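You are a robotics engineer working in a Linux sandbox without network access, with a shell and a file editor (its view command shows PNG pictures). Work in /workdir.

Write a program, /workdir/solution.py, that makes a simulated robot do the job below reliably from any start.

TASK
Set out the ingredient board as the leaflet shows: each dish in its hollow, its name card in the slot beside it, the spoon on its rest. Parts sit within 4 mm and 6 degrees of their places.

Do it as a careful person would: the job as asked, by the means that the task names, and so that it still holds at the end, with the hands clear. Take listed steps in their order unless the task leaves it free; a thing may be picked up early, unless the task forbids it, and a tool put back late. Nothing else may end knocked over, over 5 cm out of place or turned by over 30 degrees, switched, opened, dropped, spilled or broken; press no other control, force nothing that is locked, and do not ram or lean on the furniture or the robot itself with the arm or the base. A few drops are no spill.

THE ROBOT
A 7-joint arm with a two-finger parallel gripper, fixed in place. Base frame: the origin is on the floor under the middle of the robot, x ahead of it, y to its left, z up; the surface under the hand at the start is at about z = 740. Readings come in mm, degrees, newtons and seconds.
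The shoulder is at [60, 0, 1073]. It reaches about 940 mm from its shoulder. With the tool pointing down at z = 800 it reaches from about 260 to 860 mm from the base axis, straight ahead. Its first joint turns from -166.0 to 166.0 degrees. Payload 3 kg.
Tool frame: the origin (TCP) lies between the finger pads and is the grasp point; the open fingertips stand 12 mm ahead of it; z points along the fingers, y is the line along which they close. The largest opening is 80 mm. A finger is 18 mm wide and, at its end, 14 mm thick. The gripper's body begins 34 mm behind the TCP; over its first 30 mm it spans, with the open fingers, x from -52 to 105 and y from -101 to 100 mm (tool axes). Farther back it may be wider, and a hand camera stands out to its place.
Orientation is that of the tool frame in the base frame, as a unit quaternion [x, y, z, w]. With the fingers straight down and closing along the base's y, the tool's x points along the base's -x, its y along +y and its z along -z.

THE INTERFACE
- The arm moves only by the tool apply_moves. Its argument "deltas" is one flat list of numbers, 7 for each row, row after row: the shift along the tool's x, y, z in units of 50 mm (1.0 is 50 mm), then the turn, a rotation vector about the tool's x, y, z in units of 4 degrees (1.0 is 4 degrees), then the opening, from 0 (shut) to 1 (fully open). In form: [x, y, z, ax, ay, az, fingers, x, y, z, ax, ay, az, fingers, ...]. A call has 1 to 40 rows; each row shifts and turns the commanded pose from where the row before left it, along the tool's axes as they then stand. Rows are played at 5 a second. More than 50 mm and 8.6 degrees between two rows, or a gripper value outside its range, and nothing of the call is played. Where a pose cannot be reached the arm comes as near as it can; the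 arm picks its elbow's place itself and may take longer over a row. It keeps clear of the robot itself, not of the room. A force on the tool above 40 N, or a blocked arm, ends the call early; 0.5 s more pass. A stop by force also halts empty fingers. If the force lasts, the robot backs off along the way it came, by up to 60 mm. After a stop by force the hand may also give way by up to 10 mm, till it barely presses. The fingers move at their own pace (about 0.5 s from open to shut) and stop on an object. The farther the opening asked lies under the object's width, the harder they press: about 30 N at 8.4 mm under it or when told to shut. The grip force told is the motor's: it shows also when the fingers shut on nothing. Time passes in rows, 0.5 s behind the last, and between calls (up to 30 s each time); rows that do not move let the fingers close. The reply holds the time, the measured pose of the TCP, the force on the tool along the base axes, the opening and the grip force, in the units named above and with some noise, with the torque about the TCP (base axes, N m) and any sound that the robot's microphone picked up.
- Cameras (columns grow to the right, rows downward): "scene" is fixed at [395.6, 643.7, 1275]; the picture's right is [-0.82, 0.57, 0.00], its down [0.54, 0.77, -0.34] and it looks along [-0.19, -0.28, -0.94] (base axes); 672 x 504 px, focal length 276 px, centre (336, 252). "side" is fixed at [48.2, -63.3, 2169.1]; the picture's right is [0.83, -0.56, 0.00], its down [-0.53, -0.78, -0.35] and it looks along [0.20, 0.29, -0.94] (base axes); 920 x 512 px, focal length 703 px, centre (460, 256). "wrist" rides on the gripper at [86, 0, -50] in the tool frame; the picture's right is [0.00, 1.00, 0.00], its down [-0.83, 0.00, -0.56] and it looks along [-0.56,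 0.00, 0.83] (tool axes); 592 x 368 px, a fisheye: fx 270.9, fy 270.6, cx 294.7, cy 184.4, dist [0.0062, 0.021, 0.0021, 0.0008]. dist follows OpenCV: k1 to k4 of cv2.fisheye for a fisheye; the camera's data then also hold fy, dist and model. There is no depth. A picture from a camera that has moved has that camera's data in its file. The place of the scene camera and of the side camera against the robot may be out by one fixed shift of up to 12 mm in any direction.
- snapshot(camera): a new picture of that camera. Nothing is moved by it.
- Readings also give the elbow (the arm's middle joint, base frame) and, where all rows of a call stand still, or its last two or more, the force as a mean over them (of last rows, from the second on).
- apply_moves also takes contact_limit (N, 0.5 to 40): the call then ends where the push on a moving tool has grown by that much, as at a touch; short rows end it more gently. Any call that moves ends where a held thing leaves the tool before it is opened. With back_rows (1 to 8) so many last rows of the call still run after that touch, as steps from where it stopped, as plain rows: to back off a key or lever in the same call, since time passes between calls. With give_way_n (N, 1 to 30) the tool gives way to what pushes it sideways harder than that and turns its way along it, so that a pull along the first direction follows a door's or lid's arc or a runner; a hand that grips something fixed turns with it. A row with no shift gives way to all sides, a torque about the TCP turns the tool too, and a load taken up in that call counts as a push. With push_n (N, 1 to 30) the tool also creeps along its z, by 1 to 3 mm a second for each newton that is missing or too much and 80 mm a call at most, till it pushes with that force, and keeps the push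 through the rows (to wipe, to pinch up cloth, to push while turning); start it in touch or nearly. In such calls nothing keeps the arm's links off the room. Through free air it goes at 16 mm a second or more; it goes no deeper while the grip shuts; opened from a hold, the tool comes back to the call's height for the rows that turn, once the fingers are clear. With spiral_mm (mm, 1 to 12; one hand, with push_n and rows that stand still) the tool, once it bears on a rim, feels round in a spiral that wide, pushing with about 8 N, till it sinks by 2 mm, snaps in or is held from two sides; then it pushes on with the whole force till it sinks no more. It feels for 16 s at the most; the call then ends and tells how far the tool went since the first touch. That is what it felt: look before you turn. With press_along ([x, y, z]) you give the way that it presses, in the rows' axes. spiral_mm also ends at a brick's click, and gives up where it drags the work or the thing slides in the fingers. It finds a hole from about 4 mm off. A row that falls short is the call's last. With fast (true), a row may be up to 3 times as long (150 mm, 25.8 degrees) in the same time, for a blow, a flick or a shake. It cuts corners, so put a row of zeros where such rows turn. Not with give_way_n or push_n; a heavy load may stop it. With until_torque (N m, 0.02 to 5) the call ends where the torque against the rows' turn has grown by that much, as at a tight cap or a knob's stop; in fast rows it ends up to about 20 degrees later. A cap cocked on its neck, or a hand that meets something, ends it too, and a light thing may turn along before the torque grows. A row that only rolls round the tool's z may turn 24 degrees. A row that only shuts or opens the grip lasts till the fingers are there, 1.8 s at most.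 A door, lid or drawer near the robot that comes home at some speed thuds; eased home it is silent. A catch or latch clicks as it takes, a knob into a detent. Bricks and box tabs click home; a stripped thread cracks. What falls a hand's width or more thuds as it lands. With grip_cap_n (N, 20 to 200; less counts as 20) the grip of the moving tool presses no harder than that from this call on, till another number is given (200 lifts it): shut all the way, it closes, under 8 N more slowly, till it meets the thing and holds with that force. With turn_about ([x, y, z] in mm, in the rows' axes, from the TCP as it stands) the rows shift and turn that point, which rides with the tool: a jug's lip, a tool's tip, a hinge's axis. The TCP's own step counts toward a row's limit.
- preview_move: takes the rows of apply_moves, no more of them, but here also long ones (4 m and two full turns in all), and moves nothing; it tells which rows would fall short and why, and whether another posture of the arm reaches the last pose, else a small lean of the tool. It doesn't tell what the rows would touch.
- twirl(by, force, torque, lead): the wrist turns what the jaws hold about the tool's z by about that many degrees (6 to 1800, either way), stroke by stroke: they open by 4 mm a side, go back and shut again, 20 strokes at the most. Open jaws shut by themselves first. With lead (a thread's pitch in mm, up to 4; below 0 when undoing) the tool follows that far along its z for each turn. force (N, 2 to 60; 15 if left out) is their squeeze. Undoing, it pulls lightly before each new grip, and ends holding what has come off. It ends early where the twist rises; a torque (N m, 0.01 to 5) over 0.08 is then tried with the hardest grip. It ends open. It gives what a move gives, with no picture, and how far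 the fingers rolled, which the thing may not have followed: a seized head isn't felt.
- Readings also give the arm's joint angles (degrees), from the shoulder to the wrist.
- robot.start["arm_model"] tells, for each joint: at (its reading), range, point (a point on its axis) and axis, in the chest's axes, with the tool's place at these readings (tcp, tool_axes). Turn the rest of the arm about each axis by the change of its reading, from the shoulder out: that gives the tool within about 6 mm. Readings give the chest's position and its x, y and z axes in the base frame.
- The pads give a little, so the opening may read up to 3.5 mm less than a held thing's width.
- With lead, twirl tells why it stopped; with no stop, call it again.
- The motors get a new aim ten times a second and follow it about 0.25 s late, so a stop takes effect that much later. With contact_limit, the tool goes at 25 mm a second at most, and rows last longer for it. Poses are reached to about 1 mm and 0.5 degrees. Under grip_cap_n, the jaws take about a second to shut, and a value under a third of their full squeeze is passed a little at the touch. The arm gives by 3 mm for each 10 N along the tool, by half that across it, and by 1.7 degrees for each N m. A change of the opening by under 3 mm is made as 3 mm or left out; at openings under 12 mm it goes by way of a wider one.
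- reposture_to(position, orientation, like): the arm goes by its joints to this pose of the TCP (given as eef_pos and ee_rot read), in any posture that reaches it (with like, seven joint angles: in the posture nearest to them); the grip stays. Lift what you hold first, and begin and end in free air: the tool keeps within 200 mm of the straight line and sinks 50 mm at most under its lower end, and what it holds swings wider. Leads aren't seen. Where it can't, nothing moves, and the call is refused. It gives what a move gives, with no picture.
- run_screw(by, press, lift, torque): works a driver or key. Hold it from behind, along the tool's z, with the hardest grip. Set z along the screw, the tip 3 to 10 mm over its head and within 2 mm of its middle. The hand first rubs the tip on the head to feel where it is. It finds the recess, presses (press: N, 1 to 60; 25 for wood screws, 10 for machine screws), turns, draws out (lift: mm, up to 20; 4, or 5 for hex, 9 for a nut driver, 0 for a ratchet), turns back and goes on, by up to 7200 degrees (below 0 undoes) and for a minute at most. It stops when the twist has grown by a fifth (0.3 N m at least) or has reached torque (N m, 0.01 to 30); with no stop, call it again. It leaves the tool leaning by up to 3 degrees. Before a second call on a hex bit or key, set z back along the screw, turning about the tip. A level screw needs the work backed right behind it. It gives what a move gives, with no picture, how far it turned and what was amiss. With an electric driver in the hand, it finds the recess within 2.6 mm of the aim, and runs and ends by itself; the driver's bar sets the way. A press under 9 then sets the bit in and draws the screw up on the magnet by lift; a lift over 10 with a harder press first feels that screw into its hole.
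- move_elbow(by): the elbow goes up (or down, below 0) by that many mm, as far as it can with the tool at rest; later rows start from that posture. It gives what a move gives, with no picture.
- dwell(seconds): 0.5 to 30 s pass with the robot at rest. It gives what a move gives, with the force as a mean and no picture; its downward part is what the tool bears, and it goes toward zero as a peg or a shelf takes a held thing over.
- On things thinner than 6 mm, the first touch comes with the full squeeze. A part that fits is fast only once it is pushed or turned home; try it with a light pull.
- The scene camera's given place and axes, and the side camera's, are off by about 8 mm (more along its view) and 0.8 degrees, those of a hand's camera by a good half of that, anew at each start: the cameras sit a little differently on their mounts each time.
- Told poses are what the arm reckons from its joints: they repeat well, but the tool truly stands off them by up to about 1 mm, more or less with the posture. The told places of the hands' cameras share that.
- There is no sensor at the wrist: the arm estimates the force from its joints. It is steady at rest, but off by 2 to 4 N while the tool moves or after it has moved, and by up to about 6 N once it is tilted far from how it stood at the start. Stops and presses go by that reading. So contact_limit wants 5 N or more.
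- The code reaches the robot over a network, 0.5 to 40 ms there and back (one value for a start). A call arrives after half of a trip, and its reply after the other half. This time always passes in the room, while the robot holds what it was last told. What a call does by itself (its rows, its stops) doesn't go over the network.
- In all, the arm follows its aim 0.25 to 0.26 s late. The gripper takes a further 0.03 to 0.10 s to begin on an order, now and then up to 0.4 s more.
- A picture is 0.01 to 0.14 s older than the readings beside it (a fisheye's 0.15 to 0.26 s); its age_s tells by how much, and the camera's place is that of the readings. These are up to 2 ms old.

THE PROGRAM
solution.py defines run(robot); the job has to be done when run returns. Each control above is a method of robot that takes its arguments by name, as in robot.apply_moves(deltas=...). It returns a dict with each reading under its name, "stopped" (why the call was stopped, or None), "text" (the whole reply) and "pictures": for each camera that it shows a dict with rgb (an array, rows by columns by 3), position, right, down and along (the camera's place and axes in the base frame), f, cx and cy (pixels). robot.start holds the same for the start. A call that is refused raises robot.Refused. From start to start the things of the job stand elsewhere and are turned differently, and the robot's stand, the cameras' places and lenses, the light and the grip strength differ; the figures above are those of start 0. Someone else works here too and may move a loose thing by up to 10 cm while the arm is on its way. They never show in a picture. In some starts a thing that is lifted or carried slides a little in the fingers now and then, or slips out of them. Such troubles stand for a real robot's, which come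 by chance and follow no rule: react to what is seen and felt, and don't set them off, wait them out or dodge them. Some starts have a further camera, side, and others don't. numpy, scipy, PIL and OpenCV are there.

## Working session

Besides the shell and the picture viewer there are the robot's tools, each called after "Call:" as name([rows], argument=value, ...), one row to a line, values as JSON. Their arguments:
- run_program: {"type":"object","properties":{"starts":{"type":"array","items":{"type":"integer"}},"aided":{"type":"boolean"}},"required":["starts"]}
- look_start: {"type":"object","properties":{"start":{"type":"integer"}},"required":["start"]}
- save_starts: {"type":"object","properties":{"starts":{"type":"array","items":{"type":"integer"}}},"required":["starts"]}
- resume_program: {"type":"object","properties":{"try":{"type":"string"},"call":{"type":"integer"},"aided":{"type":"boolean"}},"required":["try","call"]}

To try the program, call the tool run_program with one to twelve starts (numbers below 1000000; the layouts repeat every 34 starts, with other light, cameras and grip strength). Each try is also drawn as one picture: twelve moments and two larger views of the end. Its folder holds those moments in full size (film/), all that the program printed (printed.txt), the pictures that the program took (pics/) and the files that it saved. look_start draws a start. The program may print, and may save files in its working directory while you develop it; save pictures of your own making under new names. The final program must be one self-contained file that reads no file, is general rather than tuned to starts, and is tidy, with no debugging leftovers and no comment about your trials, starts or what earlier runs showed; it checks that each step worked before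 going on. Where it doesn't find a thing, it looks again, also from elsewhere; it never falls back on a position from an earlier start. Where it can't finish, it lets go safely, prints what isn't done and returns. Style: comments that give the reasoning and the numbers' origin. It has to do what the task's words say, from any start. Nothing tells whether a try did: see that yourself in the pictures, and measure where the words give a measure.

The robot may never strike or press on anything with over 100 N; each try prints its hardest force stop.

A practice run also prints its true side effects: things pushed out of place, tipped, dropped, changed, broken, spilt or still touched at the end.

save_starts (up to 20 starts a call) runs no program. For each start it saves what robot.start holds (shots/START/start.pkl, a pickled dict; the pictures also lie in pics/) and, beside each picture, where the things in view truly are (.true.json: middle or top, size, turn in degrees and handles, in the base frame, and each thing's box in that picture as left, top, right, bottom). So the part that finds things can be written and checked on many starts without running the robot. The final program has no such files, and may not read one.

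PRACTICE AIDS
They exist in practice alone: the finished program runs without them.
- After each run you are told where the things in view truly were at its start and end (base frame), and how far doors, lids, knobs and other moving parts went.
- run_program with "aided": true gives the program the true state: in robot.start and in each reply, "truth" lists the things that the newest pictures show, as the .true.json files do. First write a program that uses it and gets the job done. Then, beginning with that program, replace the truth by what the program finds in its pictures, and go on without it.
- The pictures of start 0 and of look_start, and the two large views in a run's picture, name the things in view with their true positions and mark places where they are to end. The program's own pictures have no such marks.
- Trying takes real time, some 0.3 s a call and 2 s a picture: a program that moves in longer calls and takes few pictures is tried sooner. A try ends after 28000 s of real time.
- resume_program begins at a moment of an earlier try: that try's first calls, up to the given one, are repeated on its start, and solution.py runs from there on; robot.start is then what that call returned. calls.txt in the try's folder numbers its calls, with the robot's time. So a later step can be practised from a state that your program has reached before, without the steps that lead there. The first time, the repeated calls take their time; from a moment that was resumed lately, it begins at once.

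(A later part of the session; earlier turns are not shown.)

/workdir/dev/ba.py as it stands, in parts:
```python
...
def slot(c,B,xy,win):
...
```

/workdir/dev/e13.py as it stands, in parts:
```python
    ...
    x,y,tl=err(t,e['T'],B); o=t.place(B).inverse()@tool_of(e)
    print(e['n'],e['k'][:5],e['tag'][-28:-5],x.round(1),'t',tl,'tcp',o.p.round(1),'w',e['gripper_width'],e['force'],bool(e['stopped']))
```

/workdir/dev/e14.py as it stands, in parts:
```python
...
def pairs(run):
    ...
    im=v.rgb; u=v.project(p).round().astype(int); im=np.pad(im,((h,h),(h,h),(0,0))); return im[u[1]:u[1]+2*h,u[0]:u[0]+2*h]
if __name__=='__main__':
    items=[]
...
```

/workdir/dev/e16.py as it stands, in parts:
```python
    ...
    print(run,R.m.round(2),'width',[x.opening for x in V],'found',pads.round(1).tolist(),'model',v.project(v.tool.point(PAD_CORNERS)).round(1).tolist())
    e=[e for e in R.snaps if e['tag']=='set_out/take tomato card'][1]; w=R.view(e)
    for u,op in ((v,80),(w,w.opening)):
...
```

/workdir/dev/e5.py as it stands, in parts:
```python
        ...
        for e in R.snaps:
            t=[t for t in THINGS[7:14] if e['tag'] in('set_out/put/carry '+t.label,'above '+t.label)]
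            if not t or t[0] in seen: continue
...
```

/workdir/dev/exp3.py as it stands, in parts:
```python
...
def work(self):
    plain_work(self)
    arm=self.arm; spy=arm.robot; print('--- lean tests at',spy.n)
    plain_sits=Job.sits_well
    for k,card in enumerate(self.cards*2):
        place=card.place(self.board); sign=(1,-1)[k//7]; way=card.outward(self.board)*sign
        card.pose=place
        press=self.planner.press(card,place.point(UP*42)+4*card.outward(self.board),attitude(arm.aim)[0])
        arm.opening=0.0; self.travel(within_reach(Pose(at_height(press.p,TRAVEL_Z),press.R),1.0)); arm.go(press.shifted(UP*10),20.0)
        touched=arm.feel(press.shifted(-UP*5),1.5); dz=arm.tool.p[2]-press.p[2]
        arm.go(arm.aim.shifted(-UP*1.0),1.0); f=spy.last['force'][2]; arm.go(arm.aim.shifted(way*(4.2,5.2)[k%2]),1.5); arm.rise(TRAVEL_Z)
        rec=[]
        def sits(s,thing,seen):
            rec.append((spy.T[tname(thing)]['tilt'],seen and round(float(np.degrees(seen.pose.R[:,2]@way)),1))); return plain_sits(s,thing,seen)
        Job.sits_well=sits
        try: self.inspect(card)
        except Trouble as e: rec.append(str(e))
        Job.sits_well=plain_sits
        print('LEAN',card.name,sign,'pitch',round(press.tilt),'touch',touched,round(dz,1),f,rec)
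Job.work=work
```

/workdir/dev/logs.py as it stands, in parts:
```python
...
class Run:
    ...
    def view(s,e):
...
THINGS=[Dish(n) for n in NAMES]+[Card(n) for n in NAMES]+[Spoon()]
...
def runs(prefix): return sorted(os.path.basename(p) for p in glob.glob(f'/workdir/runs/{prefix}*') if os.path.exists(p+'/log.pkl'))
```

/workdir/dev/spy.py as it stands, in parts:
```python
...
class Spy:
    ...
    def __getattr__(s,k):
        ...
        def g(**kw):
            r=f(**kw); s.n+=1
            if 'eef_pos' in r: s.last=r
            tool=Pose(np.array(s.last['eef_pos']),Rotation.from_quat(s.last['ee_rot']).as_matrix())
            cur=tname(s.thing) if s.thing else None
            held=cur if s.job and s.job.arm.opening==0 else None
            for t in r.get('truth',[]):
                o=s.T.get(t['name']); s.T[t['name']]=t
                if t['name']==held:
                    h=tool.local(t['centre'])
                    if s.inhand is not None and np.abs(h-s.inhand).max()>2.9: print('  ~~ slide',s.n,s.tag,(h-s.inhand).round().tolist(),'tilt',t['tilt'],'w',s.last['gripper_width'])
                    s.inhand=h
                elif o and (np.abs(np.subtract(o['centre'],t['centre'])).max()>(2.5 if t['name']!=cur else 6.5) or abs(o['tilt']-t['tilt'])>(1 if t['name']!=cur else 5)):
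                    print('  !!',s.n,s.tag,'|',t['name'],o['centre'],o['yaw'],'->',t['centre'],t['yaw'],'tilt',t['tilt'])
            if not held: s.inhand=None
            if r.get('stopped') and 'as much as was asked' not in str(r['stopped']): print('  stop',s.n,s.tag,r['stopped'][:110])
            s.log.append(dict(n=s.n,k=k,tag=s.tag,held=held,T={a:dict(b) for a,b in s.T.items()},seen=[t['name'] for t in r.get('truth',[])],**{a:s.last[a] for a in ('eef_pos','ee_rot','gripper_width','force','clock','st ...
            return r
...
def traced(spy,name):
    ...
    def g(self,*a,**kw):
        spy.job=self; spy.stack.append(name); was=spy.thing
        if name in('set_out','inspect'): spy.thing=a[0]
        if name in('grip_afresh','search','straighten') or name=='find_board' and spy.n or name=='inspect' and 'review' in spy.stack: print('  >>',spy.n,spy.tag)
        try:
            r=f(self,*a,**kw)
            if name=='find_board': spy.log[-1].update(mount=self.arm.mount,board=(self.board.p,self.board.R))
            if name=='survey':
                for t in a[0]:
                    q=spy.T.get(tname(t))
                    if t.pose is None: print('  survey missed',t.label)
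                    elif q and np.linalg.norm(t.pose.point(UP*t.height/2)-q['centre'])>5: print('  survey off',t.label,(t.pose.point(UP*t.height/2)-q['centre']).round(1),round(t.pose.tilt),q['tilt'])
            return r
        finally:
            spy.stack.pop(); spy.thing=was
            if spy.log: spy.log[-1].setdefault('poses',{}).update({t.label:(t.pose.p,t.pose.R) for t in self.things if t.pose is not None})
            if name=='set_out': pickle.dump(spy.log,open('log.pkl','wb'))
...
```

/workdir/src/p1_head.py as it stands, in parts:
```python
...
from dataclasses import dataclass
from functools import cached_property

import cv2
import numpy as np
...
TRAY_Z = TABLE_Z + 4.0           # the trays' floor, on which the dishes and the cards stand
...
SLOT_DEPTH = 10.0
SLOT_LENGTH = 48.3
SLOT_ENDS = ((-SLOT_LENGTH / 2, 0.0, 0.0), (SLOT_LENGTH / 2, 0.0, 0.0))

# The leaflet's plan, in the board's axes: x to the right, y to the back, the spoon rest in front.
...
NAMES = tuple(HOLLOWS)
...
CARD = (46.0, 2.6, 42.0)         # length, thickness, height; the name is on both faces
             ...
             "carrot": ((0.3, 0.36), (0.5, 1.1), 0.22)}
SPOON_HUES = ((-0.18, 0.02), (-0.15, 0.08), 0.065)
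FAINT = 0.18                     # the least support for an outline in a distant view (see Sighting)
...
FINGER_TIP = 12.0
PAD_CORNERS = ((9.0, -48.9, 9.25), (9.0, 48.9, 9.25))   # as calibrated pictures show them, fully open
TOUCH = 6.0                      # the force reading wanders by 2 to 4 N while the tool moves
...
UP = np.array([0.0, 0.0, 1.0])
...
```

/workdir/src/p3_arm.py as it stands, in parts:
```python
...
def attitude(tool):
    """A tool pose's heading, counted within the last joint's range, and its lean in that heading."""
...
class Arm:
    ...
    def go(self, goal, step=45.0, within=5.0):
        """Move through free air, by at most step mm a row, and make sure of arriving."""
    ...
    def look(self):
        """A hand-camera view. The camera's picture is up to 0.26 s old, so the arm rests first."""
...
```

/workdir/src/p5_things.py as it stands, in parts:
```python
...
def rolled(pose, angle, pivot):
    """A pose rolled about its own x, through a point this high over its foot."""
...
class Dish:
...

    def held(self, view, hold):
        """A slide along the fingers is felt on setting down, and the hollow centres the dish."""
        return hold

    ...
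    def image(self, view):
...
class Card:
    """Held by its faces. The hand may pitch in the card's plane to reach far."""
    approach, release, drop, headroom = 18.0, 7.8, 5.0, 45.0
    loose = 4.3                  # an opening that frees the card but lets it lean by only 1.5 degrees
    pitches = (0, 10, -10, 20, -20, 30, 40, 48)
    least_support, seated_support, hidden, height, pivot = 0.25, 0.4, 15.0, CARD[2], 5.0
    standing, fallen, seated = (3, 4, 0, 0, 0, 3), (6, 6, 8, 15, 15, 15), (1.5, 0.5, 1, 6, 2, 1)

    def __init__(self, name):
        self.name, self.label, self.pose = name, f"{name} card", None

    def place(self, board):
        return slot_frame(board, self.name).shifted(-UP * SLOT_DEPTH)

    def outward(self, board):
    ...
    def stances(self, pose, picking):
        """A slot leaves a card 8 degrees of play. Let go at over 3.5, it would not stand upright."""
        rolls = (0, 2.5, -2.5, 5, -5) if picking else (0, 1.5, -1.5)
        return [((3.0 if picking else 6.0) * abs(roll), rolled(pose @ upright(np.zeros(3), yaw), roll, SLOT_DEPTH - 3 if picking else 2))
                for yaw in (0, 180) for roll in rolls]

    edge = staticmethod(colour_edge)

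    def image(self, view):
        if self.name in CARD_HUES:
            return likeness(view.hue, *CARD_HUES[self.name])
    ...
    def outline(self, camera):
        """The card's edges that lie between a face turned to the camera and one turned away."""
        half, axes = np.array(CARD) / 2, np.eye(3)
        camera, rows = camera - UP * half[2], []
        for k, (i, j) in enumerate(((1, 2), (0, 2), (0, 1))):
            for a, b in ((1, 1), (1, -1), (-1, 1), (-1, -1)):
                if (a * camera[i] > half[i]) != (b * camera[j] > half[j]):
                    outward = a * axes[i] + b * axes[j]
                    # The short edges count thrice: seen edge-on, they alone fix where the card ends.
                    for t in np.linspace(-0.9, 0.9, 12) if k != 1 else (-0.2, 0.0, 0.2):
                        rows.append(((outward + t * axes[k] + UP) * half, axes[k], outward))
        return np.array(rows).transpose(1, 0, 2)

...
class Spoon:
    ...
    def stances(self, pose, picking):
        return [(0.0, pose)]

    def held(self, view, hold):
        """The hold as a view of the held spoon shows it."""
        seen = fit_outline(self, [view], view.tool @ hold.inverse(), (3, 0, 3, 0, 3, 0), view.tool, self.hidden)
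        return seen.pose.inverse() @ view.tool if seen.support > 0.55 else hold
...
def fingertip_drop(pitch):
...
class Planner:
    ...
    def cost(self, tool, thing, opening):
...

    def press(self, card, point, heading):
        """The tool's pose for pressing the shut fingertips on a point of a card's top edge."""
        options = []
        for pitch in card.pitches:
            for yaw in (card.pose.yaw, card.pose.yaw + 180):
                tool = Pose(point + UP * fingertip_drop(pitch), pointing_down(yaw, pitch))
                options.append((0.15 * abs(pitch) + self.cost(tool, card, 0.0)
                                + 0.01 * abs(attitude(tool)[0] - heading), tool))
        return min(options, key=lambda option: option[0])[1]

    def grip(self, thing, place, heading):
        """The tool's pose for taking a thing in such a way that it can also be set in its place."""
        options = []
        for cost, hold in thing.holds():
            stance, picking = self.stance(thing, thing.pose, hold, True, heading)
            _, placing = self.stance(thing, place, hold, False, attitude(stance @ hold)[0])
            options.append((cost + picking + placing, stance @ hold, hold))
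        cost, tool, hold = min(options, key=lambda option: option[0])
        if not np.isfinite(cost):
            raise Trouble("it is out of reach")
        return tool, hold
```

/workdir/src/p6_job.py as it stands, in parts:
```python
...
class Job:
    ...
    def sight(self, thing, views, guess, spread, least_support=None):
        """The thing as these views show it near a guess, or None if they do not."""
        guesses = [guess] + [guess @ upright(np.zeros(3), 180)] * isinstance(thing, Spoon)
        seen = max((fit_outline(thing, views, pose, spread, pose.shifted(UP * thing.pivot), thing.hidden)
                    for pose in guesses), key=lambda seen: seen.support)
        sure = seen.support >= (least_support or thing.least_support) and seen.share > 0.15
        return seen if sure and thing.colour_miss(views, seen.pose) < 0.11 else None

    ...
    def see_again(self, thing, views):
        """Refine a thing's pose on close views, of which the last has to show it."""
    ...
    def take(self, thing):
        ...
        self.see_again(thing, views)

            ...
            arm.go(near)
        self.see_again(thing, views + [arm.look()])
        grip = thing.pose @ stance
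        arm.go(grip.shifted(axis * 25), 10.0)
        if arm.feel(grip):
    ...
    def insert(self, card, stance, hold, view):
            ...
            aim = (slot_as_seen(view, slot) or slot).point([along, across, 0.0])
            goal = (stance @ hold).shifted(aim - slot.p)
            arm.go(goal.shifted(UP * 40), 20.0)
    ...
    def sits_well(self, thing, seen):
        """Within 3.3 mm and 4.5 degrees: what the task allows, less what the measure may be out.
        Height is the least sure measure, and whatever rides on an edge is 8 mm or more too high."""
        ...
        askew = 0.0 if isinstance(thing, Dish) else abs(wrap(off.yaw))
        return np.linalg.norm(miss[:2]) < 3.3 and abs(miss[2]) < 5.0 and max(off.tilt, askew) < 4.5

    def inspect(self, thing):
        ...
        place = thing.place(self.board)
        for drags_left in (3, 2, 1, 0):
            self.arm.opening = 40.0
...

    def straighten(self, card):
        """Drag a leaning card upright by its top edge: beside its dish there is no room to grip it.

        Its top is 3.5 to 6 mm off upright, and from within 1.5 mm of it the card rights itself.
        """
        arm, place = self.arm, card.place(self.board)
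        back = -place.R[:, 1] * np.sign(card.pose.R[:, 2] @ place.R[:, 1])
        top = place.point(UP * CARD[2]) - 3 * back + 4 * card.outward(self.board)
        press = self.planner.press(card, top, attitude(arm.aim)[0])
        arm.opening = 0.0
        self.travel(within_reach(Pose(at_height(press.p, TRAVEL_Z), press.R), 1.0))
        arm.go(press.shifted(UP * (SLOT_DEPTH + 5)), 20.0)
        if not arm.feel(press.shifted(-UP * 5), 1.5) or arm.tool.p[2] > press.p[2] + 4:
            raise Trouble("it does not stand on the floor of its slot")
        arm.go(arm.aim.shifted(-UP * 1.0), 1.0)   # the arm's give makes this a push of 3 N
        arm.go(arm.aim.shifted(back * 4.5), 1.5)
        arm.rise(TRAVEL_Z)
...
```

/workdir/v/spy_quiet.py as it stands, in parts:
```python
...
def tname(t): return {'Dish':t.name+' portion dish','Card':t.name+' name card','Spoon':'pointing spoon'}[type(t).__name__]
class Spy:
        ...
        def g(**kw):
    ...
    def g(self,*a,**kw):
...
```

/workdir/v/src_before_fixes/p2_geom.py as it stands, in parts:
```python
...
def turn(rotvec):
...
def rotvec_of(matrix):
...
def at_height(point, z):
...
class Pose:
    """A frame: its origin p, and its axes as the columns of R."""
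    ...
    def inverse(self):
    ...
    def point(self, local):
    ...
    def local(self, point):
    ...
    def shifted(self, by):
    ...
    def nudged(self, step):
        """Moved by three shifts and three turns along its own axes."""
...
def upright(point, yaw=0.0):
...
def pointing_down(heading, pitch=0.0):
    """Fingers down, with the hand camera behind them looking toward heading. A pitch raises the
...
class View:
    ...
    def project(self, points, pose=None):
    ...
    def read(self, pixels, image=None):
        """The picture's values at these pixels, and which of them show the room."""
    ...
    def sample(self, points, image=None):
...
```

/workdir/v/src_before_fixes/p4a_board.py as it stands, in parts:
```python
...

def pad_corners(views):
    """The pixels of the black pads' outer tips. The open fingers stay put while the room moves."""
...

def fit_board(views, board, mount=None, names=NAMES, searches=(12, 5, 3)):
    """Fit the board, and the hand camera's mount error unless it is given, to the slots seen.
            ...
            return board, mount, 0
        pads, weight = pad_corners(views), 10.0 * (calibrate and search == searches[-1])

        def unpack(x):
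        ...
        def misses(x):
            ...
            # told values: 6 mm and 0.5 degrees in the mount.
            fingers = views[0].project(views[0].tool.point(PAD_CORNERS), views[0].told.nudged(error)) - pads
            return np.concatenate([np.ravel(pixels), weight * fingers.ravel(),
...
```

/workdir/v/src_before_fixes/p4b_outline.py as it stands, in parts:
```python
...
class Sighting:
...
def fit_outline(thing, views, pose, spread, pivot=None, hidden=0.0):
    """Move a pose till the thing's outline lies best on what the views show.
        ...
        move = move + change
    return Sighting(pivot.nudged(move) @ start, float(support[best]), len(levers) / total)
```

View /workdir/v/s.png

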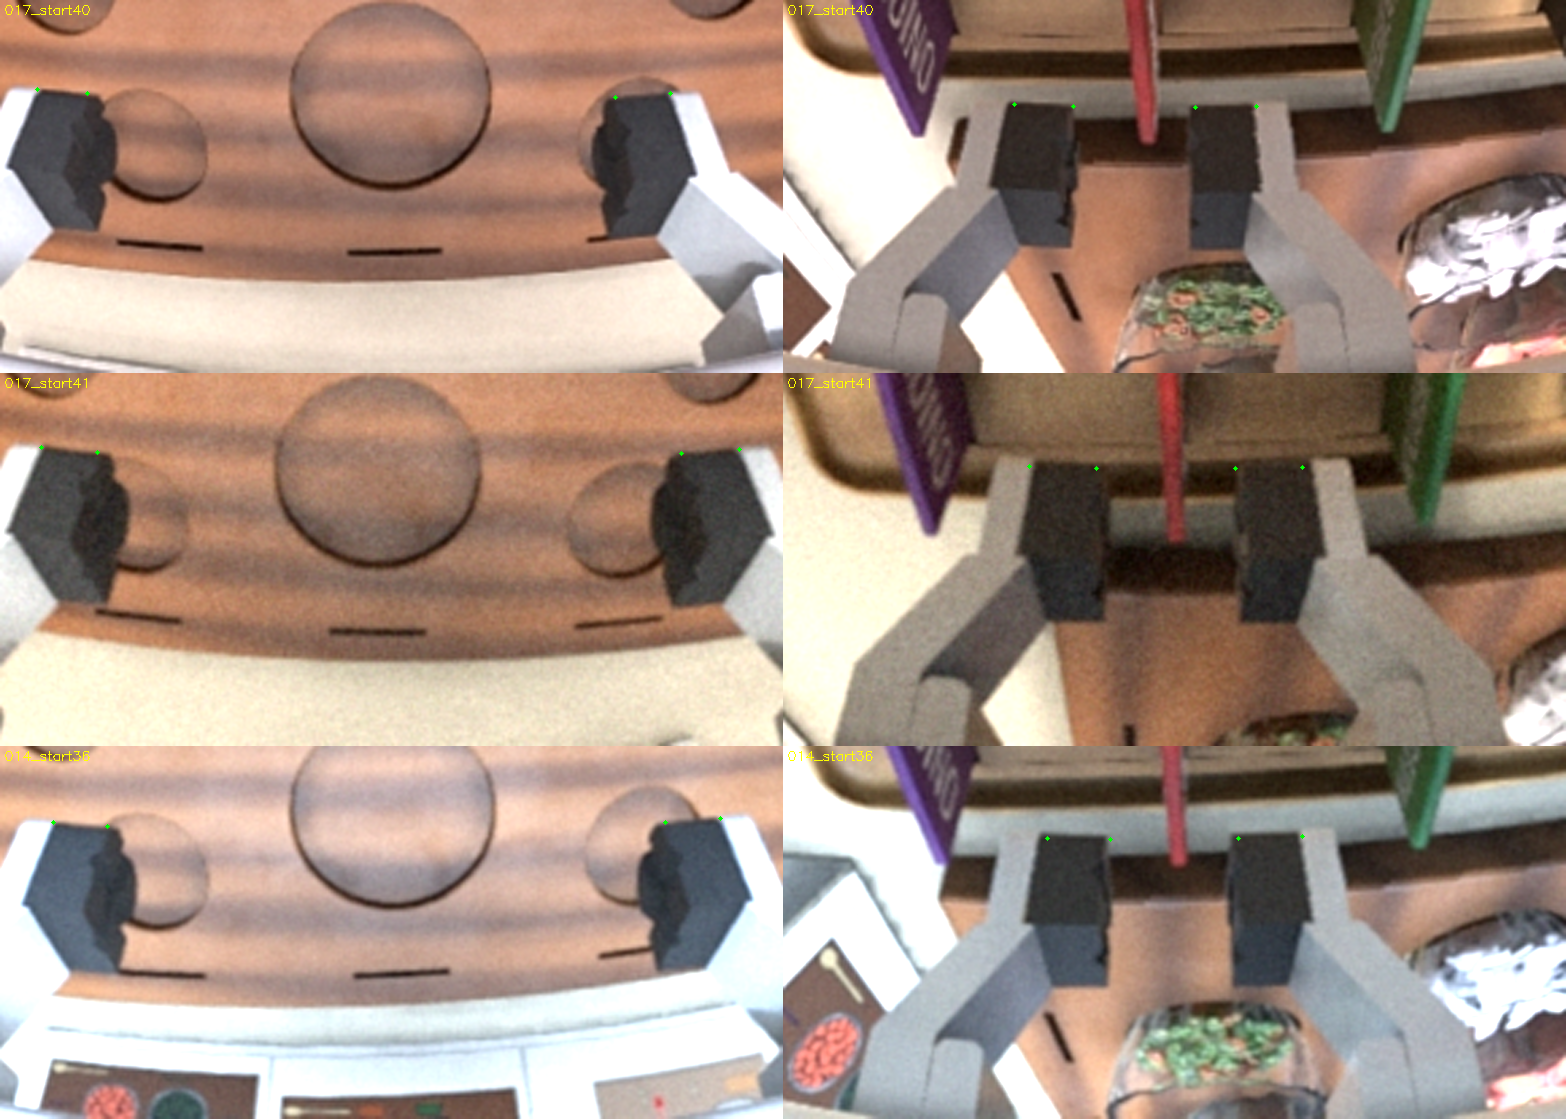

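```bash
cd /workdir/dev && cat > e17.py <<'E'
from show import *
def edges(v):
    steps=np.arange(-3,3.01,0.05); sh=np.sqrt(v.rgb.mean(-1)).astype(np.float32); out=[]
    for s in (-1,1):
        pts=np.array([9,s*(v.opening/2+8.9),9.25])+steps[:,None,None]*np.array([0,s,0])-np.linspace(3,6,7)[:,None]*UP
        pr=v.sample(v.tool.point(pts),sh)[0].mean(1); out.append(s*steps[np.argmax(ndimage.gaussian_filter1d(pr,8,order=1))])
    return (out[0]+out[1])/2,(out[1]-out[0])/2
for run in [r for a in sys.argv[1:] for r in runs(a)]:
    R=Run(run); G={}
    for e in R.snaps[::2]:
        w=e['gripper_width']; k=80 if w>70 else 40 if w>35 else 24 if w>21 else 18 if w>10 else 4 if w>3.3 else 2
        if len(G.setdefault(k,[]))<7: G[k].append(edges(R.view(e)))
    print(run,R.m.round(1),' '.join(f'{k}: {np.median(a,0)[0]:+.2f}({np.std(a,0)[0]:.2f})w{np.median(a,0)[1]:+.1f}' for k,a in sorted(G.items())))
E
python e17.py 014 017
```

```text
014_start34 [-2.2  1.6 -7.6  0.4  0.   0.2] 2: +0.62(0.12)w+0.2 4: +0.50(0.21)w+0.3 18: +0.55(0.20)w+0.3 24: +0.05(0.18)w+0.4 40: +0.00(0.24)w+0.4 80: +0.10(0.18)w+0.2
014_start35 [ 0.1  0.2  4.5 -0.5 -0.1  0.2] 2: +0.40(0.15)w+0.3 18: +0.45(0.23)w+0.2 24: +0.12(0.15)w+0.3 40: +0.00(0.26)w+0.4 80: -0.02(0.21)w+0.0
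014_start36 [ 0.1  0.2 -5.5 -0.6  0.3  0.4] 2: -1.02(0.13)w+0.4 4: -0.20(0.00)w+0.4 18: -0.75(0.19)w+0.4 24: -0.40(0.30)w+0.4 40: -0.40(0.18)w+0.4 80: -0.10(0.10)w+0.1
014_start37 [ 1.7  1.9 -1.9 -0.4 -0.   0.2] 2: +0.87(0.12)w+0.4 4: +0.62(0.04)w+0.5 18: +0.57(0.17)w+0.2 24: +0.12(0.21)w+0.4 40: +0.15(0.18)w+0.4 80: -0.02(0.16)w+0.1
014_start38 [-2.5 -1.7 -0.2 -0.   0.   0.4] 2: +0.25(0.12)w+0.3 4: +0.55(0.37)w+0.3 18: +0.32(0.19)w+0.4 24: +0.07(0.21)w+0.3 40: +0.22(0.13)w+0.2 80: +0.20(0.21)w+0.1
014_start39 [ 1.6 -3.2  0.7  0.1 -0.1 -0.7] 2: +0.76(0.05)w+0.3 4: +0.40(0.18)w+0.2 18: +0.60(0.17)w+0.3 24: +0.47(0.14)w+0.3 40: +0.20(0.20)w+0.3 80: +0.20(0.20)w-0.0
014_start40 [  5.9  -3.4 -10.4  -0.4   0.2   0. ] 2: -0.67(0.11)w+0.3 18: -0.67(0.11)w+0.3 24: -0.47(0.21)w+0.2 40: -0.30(0.11)w+0.2 80: -0.07(0.13)w+0.0
014_start41 [ 1.3  1.8 -0.2 -0.4 -0.2  0. ] 2: +0.55(0.09)w+0.4 4: +0.57(0.17)w+0.3 18: +0.45(0.16)w+0.4 24: +0.05(0.24)w+0.3 40: +0.25(0.18)w+0.3 80: +0.02(0.15)w+0.2
017_start11 [ 2.8  2.9  6.6 -0.  -0.3  0.5] 2: +0.70(0.22)w+0.3 4: +0.40(0.00)w+0.2 18: +0.72(0.17)w+0.4 24: +0.27(0.20)w+0.3 40: +0.12(0.21)w+0.3 80: +0.42(0.20)w-0.0
017_start40 [  5.6  -3.3 -10.6  -0.4   0.3  -0. ] 2: -0.89(0.14)w+0.3 4: -0.40(0.00)w+0.3 18: -0.85(0.16)w+0.3 24: -0.47(0.23)w+0.3 40: -0.35(0.25)w+0.3 80: -0.32(0.16)w+0.0
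017_start41 [ 1.2  1.8 -0.1 -0.4 -0.2  0. ] 2: +0.65(0.24)w+0.4 4: +0.40(0.10)w+0.3 18: +0.62(0.09)w+0.4 24: +0.12(0.22)w+0.4 40: +0.52(0.27)w+0.4 80: +0.05(0.12)w+0.2
```

```bash
cd /workdir/dev && cat > e18.py <<'E'
from show import *
exec(open('e17.py').read().split('for run in')[0])
for run in [r for a in sys.argv[1:] for r in runs(a)]:
    R=Run(run); S=[]; seen=set()
    for e in R.snaps:
        t=[t for t in THINGS[7:14] if e['tag']=='set_out/put/carry '+t.label and t.name!='chilli']
        if not t or t[0] in seen: continue
        t=t[0]; seen.add(t); v=R.view(e); q=e['T'][tname(t)]
        c=v.tool.local(q['centre'])*[1,0,1]; x=np.cross(v.tool.R[:,1],UP); x/=np.linalg.norm(x); x*=np.sign(x@(v.pose.p-v.tool.p))
        ys=np.arange(-4,4.01,0.1); row=[edges(v)[0]]
        for z in (12,-16):
            pts=v.tool.point(c)+x*23+UP*(z+np.linspace(-2,2,5))[:,None,None]+ys[None,:,None]*v.tool.R[:,1]
            pr=v.sample(pts,t.image(v))[0].mean(0); g=ndimage.gaussian_filter1d(pr,3,order=1); row.append((ys[g.argmax()]+ys[g.argmin()])/2)
        S.append(row)
    S=np.array(S); print(run,'pads/top/foot',np.median(S,0),S.std(0))
E
python e18.py 014 017
```

```text
014_start34 pads/top/foot [0.59 0.48 0.38] [0.15 0.21 0.25]
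014_start35 pads/top/foot [0.26 0.25 0.23] [0.18 0.26 0.2 ]
014_start36 pads/top/foot [-1.04 -1.05 -1.05] [0.11 0.33 0.2 ]
014_start37 pads/top/foot [0.71 0.68 0.73] [0.18 0.2  0.25]
014_start38 pads/top/foot [0.26 0.13 0.03] [0.11 0.1  0.08]
014_start39 pads/top/foot [0.74 0.65 0.65] [0.14 0.25 0.17]
014_start40 pads/top/foot [-0.76 -0.37 -0.55] [0.17 0.12 0.22]
014_start41 pads/top/foot [0.61 0.58 0.68] [0.11 0.14 0.18]
017_start11 pads/top/foot [0.45 0.65 0.53] [0.21 0.22 0.25]
017_start40 pads/top/foot [-0.9  -0.55 -0.72] [0.15 0.3  0.1 ]
017_start41 pads/top/foot [0.61 0.63 0.58] [0.21 0.23 0.23]
```

```bash
cd /workdir/dev && cat > e19.py <<'E'
from e14 import *
class C2(Card):
    sunk=10
    def outline(self, camera):
        half, axes = (np.array(CARD)-UP*self.sunk) / 2, np.eye(3); middle=UP*(self.sunk+half[2])
        camera, rows = camera - middle, []
        for k, (i, j) in enumerate(((1, 2), (0, 2), (0, 1))):
            for a, b in ((1, 1), (1, -1), (-1, 1), (-1, -1)):
                if (a * camera[i] > half[i]) != (b * camera[j] > half[j]):
                    outward = a * axes[i] + b * axes[j]
                    for t in np.linspace(-0.9, 0.9, 12) if k != 1 else (-0.2, 0.0, 0.2):
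                        rows.append(((outward + t * axes[k]) * half+middle, axes[k], outward))
        return np.array(rows).transpose(1, 0, 2)
def rack(run):
    R=Run(run); out=[]
    for t in THINGS[7:14]:
        E=[e for e in R.snaps if e['tag']=='set_out/take '+t.label][:2]
        if len(E)<2: continue
        V=[R.view(e) for e in E]; T=tp(E[1]['T'][tname(t)]); T=upright(at_height(T.p,TRAY_Z),T.yaw)
        row=[fit_outline(t,V,T,t.standing,T.shifted(UP*5),t.hidden).support]
        for s in (8,10,12,14,16):
            c=C2(t.name); c.sunk=s; row.append(fit_outline(c,V,T,t.standing,T.shifted(UP*5),0).support)
        out.append(row)
    return out
def seat(run):
    out=[]
    for R,t,a,b,tl,x in pairs(run):
        place=t.place(R.B); V=[R.view(a),R.view(b)]; row=[tl if abs(tl)>3 else np.nan if tl else 0]
        for th,sp,pv,hid in ((t,t.seated,5,15),(C2(t.name),(1.5,1.5,1,8,2,1),10,0),(C2(t.name),(1.5,2.5,1,8,1,1),20,0)):
            s=fit_outline(th,V,place,sp,place.shifted(UP*pv),hid); row+=[-rotvec_of((place.inverse()@s.pose).R)[0],s.support]
        out.append(row+[NAMES.index(t.name)])
    return out
if __name__=='__main__':
    from multiprocessing import Pool
    rs=runs('014')+runs('017')
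    with Pool(2) as p:
        a=np.array(sum(p.map(rack,rs),[])); print('rack',a.mean(0),a.min(0))
        a=np.array(sum(p.map(seat,rs),[])); a=a[~np.isnan(a[:,0])]
    for k in (1,3,5):
        u=a[a[:,0]==0]; l=a[a[:,0]!=0]; r=l[:,k]*np.sign(l[:,0])-np.abs(l[:,0])
        print('upright',len(u),'sd',u[:,k].std().round(2),np.sort(np.abs(u[:,k]))[-4:],'lean',len(l),r.mean().round(2),r.std().round(2),np.sort(r)[:4],'support',np.sort(a[:,k+1])[:4],a[:,k+1].mean().round(2))
    r=np.abs(a[:,5]-a[:,0]); print(a[r>2.2])
E
python e19.py
```

```text
rack [0.66 0.59 0.6  0.59 0.57 0.56] [0.55 0.36 0.38 0.39 0.41 0.43]
upright 100 sd 1.3 [2.61 3.25 3.28 3.29] lean 66 -0.31 1.5 [-4.88 -4.87 -3.74 -3.35] support [0.45 0.47 0.47 0.49] 0.69
upright 100 sd 1.9 [3.78 3.99 4.   4.38] lean 66 1.1 1.67 [-6.75 -3.75 -3.3  -2.47] support [0.44 0.49 0.51 0.52] 0.66
upright 100 sd 1.94 [3.94 4.02 4.19 4.32] lean 66 1.11 1.93 [-8.24 -7.14 -2.97 -2.02] support [0.44 0.47 0.52 0.52] 0.66
[[  0.     0.11   0.6    0.98   0.56   3.34   0.59   2.  ]
 [  0.    -0.99   0.59  -2.74   0.54  -3.14   0.54   3.  ]
 [  0.    -0.91   0.6   -3.59   0.53  -3.45   0.53   3.  ]
 [  0.    -1.32   0.61  -1.82   0.51  -2.33   0.52   3.  ]
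 [  0.    -1.12   0.6   -2.23   0.52  -2.8    0.52   3.  ]
 [  0.    -1.67   0.61  -2.49   0.54  -2.75   0.54   3.  ]
 [  0.    -1.45   0.61  -2.6    0.53  -2.88   0.53   3.  ]
 [  0.    -1.46   0.61  -2.34   0.54  -2.29   0.54   3.  ]
 [  8.     7.94   0.82  10.19   0.72  10.21   0.71   2.  ]
 [  0.    -1.59   0.77   0.68   0.69   3.16   0.68   1.  ]
 [  0.    -0.06   0.54   3.07   0.61   3.21   0.61   3.  ]
 [  0.    -0.11   0.67   2.62   0.74   2.77   0.74   6.  ]
 [  0.     1.71   0.76   2.58   0.74   2.53   0.74   1.  ]
 [  0.     1.02   0.71   3.2    0.57   3.51   0.56   2.  ]
 [  0.     3.29   0.66   4.38   0.63   4.32   0.63   3.  ]
 [  0.     0.49   0.64   2.75   0.67   2.64   0.67   4.  ]
 [  0.     2.43   0.77   3.07   0.78   3.16   0.78   6.  ]
 [  0.     0.12   0.63  -2.1    0.55  -2.34   0.56   3.  ]
 [  0.     3.28   0.67   4.     0.65   4.02   0.65   3.  ]
 [  0.     1.02   0.72   2.66   0.7    2.72   0.7    0.  ]
 [  0.     0.77   0.73   2.36   0.71   2.35   0.72   1.  ]
 [  0.     1.15   0.63   3.54   0.62   3.6    0.62   3.  ]
 [  0.    -0.     0.6    2.52   0.67   2.43   0.67   6.  ]
 [  0.     0.4    0.54   3.78   0.59   3.91   0.6    3.  ]
 [  0.     0.89   0.61   3.19   0.52   3.3    0.52   3.  ]
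 [  4.     4.51   0.72   0.7    0.72   1.03   0.72   1.  ]
 [  0.     0.3    0.71   2.56   0.71   2.65   0.71   1.  ]
 [  0.     0.99   0.64   3.08   0.61   3.13   0.61   3.  ]
 [  0.     0.67   0.85   2.96   0.72   2.95   0.72   2.  ]
 [  0.     2.09   0.72   2.44   0.73   2.39   0.74   1.  ]
 [  0.     2.21   0.67   2.68   0.65   2.45   0.65   3.  ]
 [  0.     2.42   0.67   3.26   0.64   3.19   0.64   3.  ]
 [  0.     0.3    0.67   3.     0.67   3.3    0.67   2.  ]
 [  0.     0.44   0.63   3.77   0.68   3.94   0.69   1.  ]
 [  4.     5.3    0.66   7.79   0.61   7.81   0.6    3.  ]
 [  0.     1.     0.64   3.99   0.64   4.19   0.64   3.  ]
 [  0.     1.85   0.69   3.53   0.73   3.64   0.73   6.  ]
 [  0.    -1.68   0.63  -2.57   0.56  -2.49   0.56   3.  ]
 [  0.    -0.09   0.77   1.76   0.7    2.21   0.69   2.  ]
 [  0.     1.43   0.67   3.34   0.66   3.27   0.65   3.  ]
 [  5.     5.52   0.83   7.73   0.69   7.94   0.68   2.  ]
 [ -8.    -8.29   0.56  -9.51   0.54 -10.24   0.55   3.  ]
 [ -8.    -7.33   0.68  -1.25   0.44  -0.86   0.44   5.  ]
 [ -7.    -7.2    0.59  -9.42   0.69 -10.02   0.69   6.  ]
 [  8.     7.83   0.78  10.83   0.68  10.61   0.67   2.  ]
 [  0.     1.57   0.7    3.07   0.66   3.09   0.66   3.  ]
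 [  0.     1.5    0.72   2.46   0.71   2.6    0.71   4.  ]
 [  0.     1.42   0.78   2.98   0.76   3.01   0.74   6.  ]
 [  0.     1.55   0.83   3.45   0.7    3.31   0.7    2.  ]
 [  0.     2.18   0.78   2.39   0.76   2.28   0.76   1.  ]
 [  0.     3.25   0.66   3.17   0.63   3.23   0.63   3.  ]
 [  0.     2.47   0.76   2.63   0.77   2.52   0.77   6.  ]
 [  5.     6.37   0.78   8.42   0.69   8.65   0.7    2.  ]
 [  0.     2.26   0.77   2.17   0.77   2.28   0.77   1.  ]
 [ -8.    -7.01   0.78  -4.25   0.61   0.24   0.47   2.  ]
 [  8.     8.55   0.72  10.73   0.7   10.68   0.69   4.  ]
 [  8.     9.65   0.71  10.34   0.7   10.32   0.69   5.  ]
 [  0.     0.03   0.68   1.99   0.66   2.4    0.66   0.  ]
 [  0.    -1.68   0.66   3.06   0.66   3.09   0.67   1.  ]
 [  0.     0.83   0.63   3.32   0.63   3.81   0.63   3.  ]
 [  8.     8.14   0.71  11.24   0.75  11.21   0.75   6.  ]
 [  8.     8.25   0.76  11.4    0.76  11.29   0.75   6.  ]
 [  8.     8.42   0.74  11.37   0.75  11.54   0.75   6.  ]
 [  8.     8.19   0.76  11.55   0.75  11.26   0.74   6.  ]]
```

```bash
cd /workdir/dev && cat > e20.py <<'E'
from e14 import *
def seat(run):
    out=[]
    for R,t,a,b,tl,x in pairs(run):
        place=t.place(R.B); V=[R.view(a),R.view(b)]; row=[tl if abs(tl)>3 else np.nan if tl else 0]
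        for W,sp,hid,st in ((V,t.seated,15,(0,)),(V,(1.5,1.5,1,4,1,1),12,(-7,0,7)),(V[:1],(1.5,1.5,0,4,0,1),12,(-7,0,7)),(V[:1],(1.5,1.5,0,7,0,0.7),12,(0,)),(V[:1],(1.5,0.7,0,7,0,0.7),12,(0,))):
            s=max((fit_outline(t,W,p,sp,p.shifted(UP*10),hid) for p in [rolled(place,r,5) for r in st]),key=lambda s:s.support); row+=[-rotvec_of((place.inverse()@s.pose).R)[0],s.support]
        out.append(row+[NAMES.index(t.name),int(run[-2:]),a['n']])
    return out
if __name__=='__main__':
    from multiprocessing import Pool
    rs=runs('014')+runs('017')
    with Pool(2) as p:
        a=np.array(sum(p.map(seat,rs),[])); a=a[~np.isnan(a[:,0])]
    np.save('/workdir/v/a.npy',a)
    for k in range(1,a.shape[1]-3,2):
        u=a[a[:,0]==0]; l=a[a[:,0]!=0]; r=l[:,k]*np.sign(l[:,0])-np.abs(l[:,0])
        print('upright',len(u),'sd',u[:,k].std().round(2),np.sort(np.abs(u[:,k]))[-4:],'lean',len(l),r.mean().round(2),r.std().round(2),np.sort(r)[:4],'support',np.sort(a[:,k+1])[:4],a[:,k+1].mean().round(2))
E
python e20.py
```

```text
upright 100 sd 1.43 [3.06 3.21 3.48 3.83] lean 66 0.7 1.35 [-4.47 -2.02 -2.01 -1.98] support [0.51 0.52 0.53 0.53] 0.69
upright 100 sd 1.88 [3.76 3.77 3.86 4.22] lean 66 0.33 0.68 [-1.52 -1.08 -1.01 -0.9 ] support [0.61 0.61 0.61 0.62] 0.71
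upright 100 sd 2.68 [4.48 4.49 4.8  5.63] lean 66 0.79 1.34 [-3.84 -3.8  -2.65 -2.27] support [0.61 0.63 0.64 0.66] 0.75
upright 100 sd 2.26 [3.76 3.77 3.77 3.9 ] lean 66 -1.97 3.39 [-7.87 -7.78 -7.33 -7.25] support [0.22 0.22 0.23 0.26] 0.68
upright 100 sd 2.11 [3.5  3.58 3.62 3.68] lean 66 -1.08 3.3 [-7.69 -7.2  -7.05 -6.61] support [0.21 0.22 0.23 0.24] 0.69
```

```bash
cd /workdir && python - <<'E'
def sub(f,a,b):
    s=open(f).read(); assert s.count(a)==1,(f,a,s.count(a)); open(f,'w').write(s.replace(a,b))
def between(f,a,b,new):
    s=open(f).read(); i=s.index(a); k=s.index(b,i); open(f,'w').write(s[:i]+new+s[k:])
h='src/p1_head.py'; b='src/p4a_board.py'; o='src/p4b_outline.py'; t='src/p5_things.py'; j='src/p6_job.py'
sub(h,'PAD_CORNERS = ((9.0, -48.9, 9.25), (9.0, 48.9, 9.25))   # as calibrated pictures show them, fully open','PAD_TIP = (9.0, 8.9, 9.25)       # the black pad\'s outer corner, in a finger whose face is at y = 0')
between(b,'def pad_corners','def fit_board','''def pad_tips(opening):
    return (np.array(PAD_TIP) + [0, opening / 2, 0]) * [[1, -1, 1], [1, 1, 1]]


def pad_tips_as_seen(views):
    """Where the pads' tips show, in the tool's axes. In several views they stay put while the room
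    behind them moves; in a single one only their y is sure, where black meets the white finger."""
    view, steps = views[0], np.arange(-4, 4.01, 0.1)
    shade = np.median([np.sqrt(view.rgb.mean(-1)) for view in views], 0).astype(np.float32)
    found = pad_tips(view.opening)
    for k, tip in enumerate(pad_tips(view.opening)):
        outward = np.array([0.0, np.sign(tip[1]), 0.0])
        for across, along in ((outward, UP), (UP, outward)):
            points = tip + steps[:, None, None] * across - np.linspace(3, 6, 7)[:, None] * along
            profile = view.sample(view.tool.point(points), shade)[0].mean(1)
            found[k] += across * steps[np.argmax(ndimage.gaussian_filter1d(profile, 4, order=1))]
    return found


def centred(tool, view):
    """A tool pose that allows for the jaws meeting up to 1 mm beside the TCP, as this view shows."""
    beside = np.clip(pad_tips_as_seen([view])[:, 1].mean(), -1.3, 1.3)
    return tool.shifted(-beside * tool.R[:, 1])


''')
sub(b,'''        pads, weight = pad_corners(views), 10.0 * (calibrate and search == searches[-1])
''','''        first, weight = views[0], 10.0 * (calibrate and search == searches[-1])
        pads = first.project(first.tool.point(pad_tips_as_seen(views)))
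''')
sub(b,'views[0].project(views[0].tool.point(PAD_CORNERS), views[0].told.nudged(error)) - pads','first.project(first.tool.point(pad_tips(first.opening)), first.told.nudged(error)) - pads')
sub(o,'''    return Sighting(pivot.nudged(move) @ start, float(support[best]), len(levers) / total)''','''    pose = pivot.nudged(move) @ start
    # Made square again, since rounding errors would treble with each fit that starts from the last.
    return Sighting(Pose(pose.p, turn(rotvec_of(pose.R))), float(support[best]), len(levers) / total)''')
sub(t,'(1.5, 0.5, 1, 6, 2, 1)','(1.5, 1.5, 1, 4, 1, 1)')
sub(t,'0.25, 0.4, 15.0, CARD[2], 5.0','0.25, 0.42, 13.0, CARD[2], 10.0')
sub(t,'''    def held(self, view, hold):
        """A slide along the fingers is felt''','''    def guesses(self, pose, spread):
        """The poses from which to fit the outline."""
        return [pose]

    def held(self, view, hold):
        """A slide along the fingers is felt''')
sub(t,'''                for yaw in (0, 180) for roll in rolls]
''','''                for yaw in (0, 180) for roll in rolls]

    def guesses(self, pose, spread):
        """A leaning card shows other edges than an upright one, so a fit is begun from each."""
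        return [rolled(pose, roll, SLOT_DEPTH / 2) for roll in ((0, -7, 7) if spread[3] else (0,))]
''')
sub(t,'''        return [(0.0, pose)]
''','''        return [(0.0, pose)]

    def guesses(self, pose, spread):
        return [pose, pose @ upright(np.zeros(3), 180)]
''')
between(t,'    def press(self','    def grip(self','''    def press(self, card, top, heading):
        """The tool's pose for pressing the shut fingertips on a card's top edge, given as a frame."""
        options = []
        for x, yaw, pitch in product((0, 14, -14), (0, 180), card.pitches):
            tool = top @ Pose(np.array([x, 0.0, fingertip_drop(pitch)]), pointing_down(yaw, pitch))
            options.append((0.15 * abs(pitch) + 0.2 * abs(x) + self.cost(tool, card, 0.0)
                            + 0.01 * abs(attitude(tool)[0] - heading), tool))
        return min(options, key=lambda option: option[0])[1]

''')
sub(h,'from functools import cached_property\n','from functools import cached_property\nfrom itertools import product\n')
sub(j,'''        guesses = [guess] + [guess @ upright(np.zeros(3), 180)] * isinstance(thing, Spoon)
''','')
sub(j,'for pose in guesses), key','for pose in thing.guesses(guess, spread)), key')
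sub(j,'''        self.see_again(thing, views + [arm.look()])
        grip = thing.pose @ stance
''','''        views.append(arm.look())
        self.see_again(thing, views)
        grip = centred(thing.pose @ stance, views[-1])
''')
sub(j,'goal = (stance @ hold).shifted(aim - slot.p)','goal = centred(stance @ hold, view).shifted(aim - slot.p)')
between(j,'    def straighten(self','        arm.opening = 0.0','''    def straighten(self, card):
        """Drag a leaning card upright by its top edge: beside its dish there is no room to grip it.

        The drag brings the foot against the slot's other wall and the top 1.5 mm past that wall,
        where the card can lean by no more than 3 degrees.
        """
        arm, place = self.arm, card.place(self.board)
        lean = card.pose.R[:, 2] @ place.R[:, 1]
        back = -np.sign(lean) * place.R[:, 1]
        off = SLOT_PLAY + (CARD[2] - SLOT_DEPTH) * np.clip(abs(lean), 0.08, 0.14)
        # One finger's tip bears on the card, and the other keeps away from the dish.
        top = place.shifted(UP * CARD[2] - off * back + 4 * card.outward(self.board))
        press = self.planner.press(card, top, attitude(arm.aim)[0])
''')
sub(j,'arm.go(arm.aim.shifted(back * 4.5), 1.5)','arm.go(arm.aim.shifted(back * (off + SLOT_PLAY + 1.5)), 1.5)')
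sub(j,'for drags_left in (3, 2, 1, 0):','for drags_left in (4, 3, 2, 1, 0):')
sub(j,'max(off.tilt, askew) < 4.5','max(off.tilt, askew) < 4.6')
sub(j,'Within 3.3 mm and 4.5 degrees','Within 3.3 mm and 4.6 degrees')
sub(h,'SLOT_LENGTH = 48.3\n','SLOT_LENGTH = 48.3\nSLOT_PLAY = 0.7                  # of a card in its slot, to either side\n')
E
cat > dev/e21.py <<'E'
from e14 import *
J=Job.__new__(Job)
def seat(run):
    out=[]; rev=[]
    P=pairs(run)
    for R,t,a,b,tl,x in P:
        place=t.place(R.B); V=[R.view(a),R.view(b)]; s=J.sight(t,V,place,t.seated,0.01); off=place.inverse()@s.pose
        out.append([tl if abs(tl)>3 else np.nan if tl else 0,-rotvec_of(off.R)[0],off.tilt,s.support,*(off.point(UP*21)-UP*21-x)])
    E=[e for e in R.snaps if e['tag']=='review'][:4]; V=[R.view(e) for e in E]
    for t in THINGS[7:14]:
        place=t.place(R.B); x,y,tl=err(t,E[0]['T'],R.B); tl*=np.sign(x[1])
        s=J.sight(t,sorted(V,key=lambda v:np.linalg.norm(v.pose.p-place.p))[:3],place,t.seated,0.01); off=place.inverse()@s.pose
        rev.append([tl if abs(tl)>3 else np.nan if tl else 0,-rotvec_of(off.R)[0],off.tilt,s.support,*(off.point(UP*21)-UP*21-x)])
    return out,rev
if __name__=='__main__':
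    from multiprocessing import Pool
    rs=[r for a in sys.argv[1:] for r in runs(a)]
    with Pool(2) as p: A=p.map(seat,rs)
    for k in (0,1):
        a=np.array(sum([x[k] for x in A],[])); a=a[~np.isnan(a[:,0])]
        u=a[a[:,0]==0]; l=a[a[:,0]!=0]; r=l[:,1]*np.sign(l[:,0])-np.abs(l[:,0])
        print('upright',len(u),np.sort(u[:,2])[-6:],'lean',len(l),r.mean().round(2),r.std().round(2),np.sort(r)[:4],'support',np.sort(a[:,3])[:4],'pos sd',a[:,4:].std(0),np.abs(a[:,4:]).max(0))
E
cd dev && python e21.py 014 017
```

```text
upright 100 [3.9  3.91 3.95 4.   4.67 4.68] lean 66 0.21 0.78 [-1.33 -1.31 -1.29 -1.19] support [0.61 0.62 0.62 0.62] pos sd [0.95 1.   0.94] [2.32 2.63 2.46]
upright 74 [3.41 4.08 4.11 4.18 4.22 4.57] lean 3 -1.0 2.36 [-4.18 -0.29  1.46] support [0.43 0.47 0.51 0.52] pos sd [0.68 0.75 0.94] [2.06 2.69 2.46]
```

```bash
cd /workdir && python - <<'E'
def sub(f,a,b):
    s=open(f).read(); assert s.count(a)==1,(f,a,s.count(a)); open(f,'w').write(s.replace(a,b))
t='src/p5_things.py'
sub(t,'''        half, axes = np.array(CARD) / 2, np.eye(3)
''','''        half, axes = np.array(CARD) / 2 + [0, CARD_BLUR, 0], np.eye(3)
''')
sub('src/p1_head.py','SPOON_HUES =','CARD_BLUR = 0.4                  # how far its colour spreads beyond a card\'s faces in a close view\nSPOON_HUES =')
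E
cd dev; for b in 0.3 0.5 0.7; do sed -i "s/^CARD_BLUR = [0-9.]*/CARD_BLUR = $b/" ../src/p1_head.py; echo $b; python e21.py 014 017; done
```

```text
0.3
upright 100 [2.88 2.9  2.92 3.07 3.27 4.4 ] lean 66 -0.02 0.89 [-3.14 -2.21 -1.84 -1.49] support [0.63 0.63 0.65 0.65] pos sd [0.92 0.96 0.89] [2.25 2.56 2.55]
upright 74 [3.52 3.55 3.78 3.79 4.41 4.53] lean 3 1.69 1.8 [-0.12  1.06  4.14] support [0.45 0.47 0.49 0.52] pos sd [0.62 0.8  0.94] [1.48 2.74 2.6 ]
0.5
upright 100 [2.66 2.7  2.79 2.88 3.01 4.25] lean 66 -0.25 1.02 [-3.04 -3.03 -2.25 -2.21] support [0.62 0.62 0.64 0.64] pos sd [0.93 0.95 0.85] [2.14 2.69 2.71]
upright 74 [3.51 3.55 3.74 4.34 4.45 4.91] lean 3 1.97 1.39 [0.87 1.1  3.94] support [0.44 0.47 0.5  0.5 ] pos sd [0.65 0.82 0.89] [1.61 2.67 2.5 ]
0.7
upright 100 [2.64 2.67 2.92 2.98 3.01 4.08] lean 66 -0.58 1.2 [-5.04 -3.26 -3.16 -2.8 ] support [0.6  0.61 0.61 0.62] pos sd [0.95 1.02 0.85] [2.58 2.87 3.14]
upright 74 [4.54 4.61 4.89 4.99 5.1  5.58] lean 3 2.14 1.23 [1.2  1.35 3.88] support [0.43 0.46 0.48 0.48] pos sd [0.66 0.94 0.82] [1.65 2.76 2.26]
```

```bash
cd /workdir && sed -i "s/^CARD_BLUR = [0-9.]*/CARD_BLUR = 0.2/" src/p1_head.py && python - <<'E'
def sub(f,a,b):
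    s=open(f).read(); assert s.count(a)==1,(f,a,s.count(a)); open(f,'w').write(s.replace(a,b))
j='src/p6_job.py'
sub(j,'''        """Within 3.3 mm and 4.6 degrees: what the task allows, less what the measure may be out.
        Height is the least sure measure, and whatever rides on an edge is 8 mm or more too high."""''','''        """Within 3.3 mm and 4.2 degrees: what the task allows, less what the measure may be out.
        Height is the least sure measure, and whatever rides on an edge is 8 mm or more too high. A
        card that is low enough is in its slot, which holds it to 1.3 mm."""''')
sub(j,'''        return np.linalg.norm(miss[:2]) < 3.3 and abs(miss[2]) < 5.0 and max(off.tilt, askew) < 4.6''','''        leeway = 4.5 if isinstance(thing, Card) else 3.3
        return np.linalg.norm(miss[:2]) < leeway and abs(miss[2]) < 5.0 and max(off.tilt, askew) < 4.2''')
sub('dev/spy.py',"held=cur if s.job and s.job.arm.opening==0 else None","held=cur if s.job and s.job.arm.opening==0 and 'straighten' not in s.tag else None")
sub('dev/spy.py',"                    print('  !!'","                    if s.tag and not ('straighten' in s.tag and t['name']==cur): print('  !!'")
sub('dev/spy.py',"or abs(o['tilt']-t['tilt'])>(1 if t['name']!=cur else 5))","or abs(o['tilt']-t['tilt'])>(1 if t['name']!=cur and (t['centre'][2]>767 or 'card' not in t['name']) else 8))")
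sub('dev/spy.py',"if name in('grip_afresh','search','straighten')","if name in('grip_afresh','search') or name=='straighten' and len(spy.stack)>2")
sub('dev/exp3.py',"press=self.planner.press(card,place.point(UP*42)+4*card.outward(self.board),attitude(arm.aim)[0])","press=self.planner.press(card,place.shifted(UP*42+4*card.outward(self.board)),attitude(arm.aim)[0])")
sub('dev/exp3.py',"print('LEAN',card.name,sign,'pitch',round(press.tilt),'touch',touched,round(dz,1),f,rec)","print('L',card.name[:3],sign,round(press.tilt),rec)")
E
./build.sh dev/spy.py dev/exp3.py; cd dev; python e21.py 014 017
```

```text
1539 solution.py
upright 100 [2.91 2.96 3.   3.09 3.35 3.47] lean 66 0.01 0.79 [-1.96 -1.71 -1.63 -1.61] support [0.64 0.64 0.65 0.65] pos sd [0.94 0.97 0.91] [2.18 2.61 2.54]
upright 74 [3.65 3.7  3.73 3.95 4.12 4.48] lean 3 1.68 1.95 [-0.42  1.18  4.27] support [0.46 0.46 0.5  0.52] pos sd [0.65 0.75 0.94] [1.72 2.59 2.51]
```

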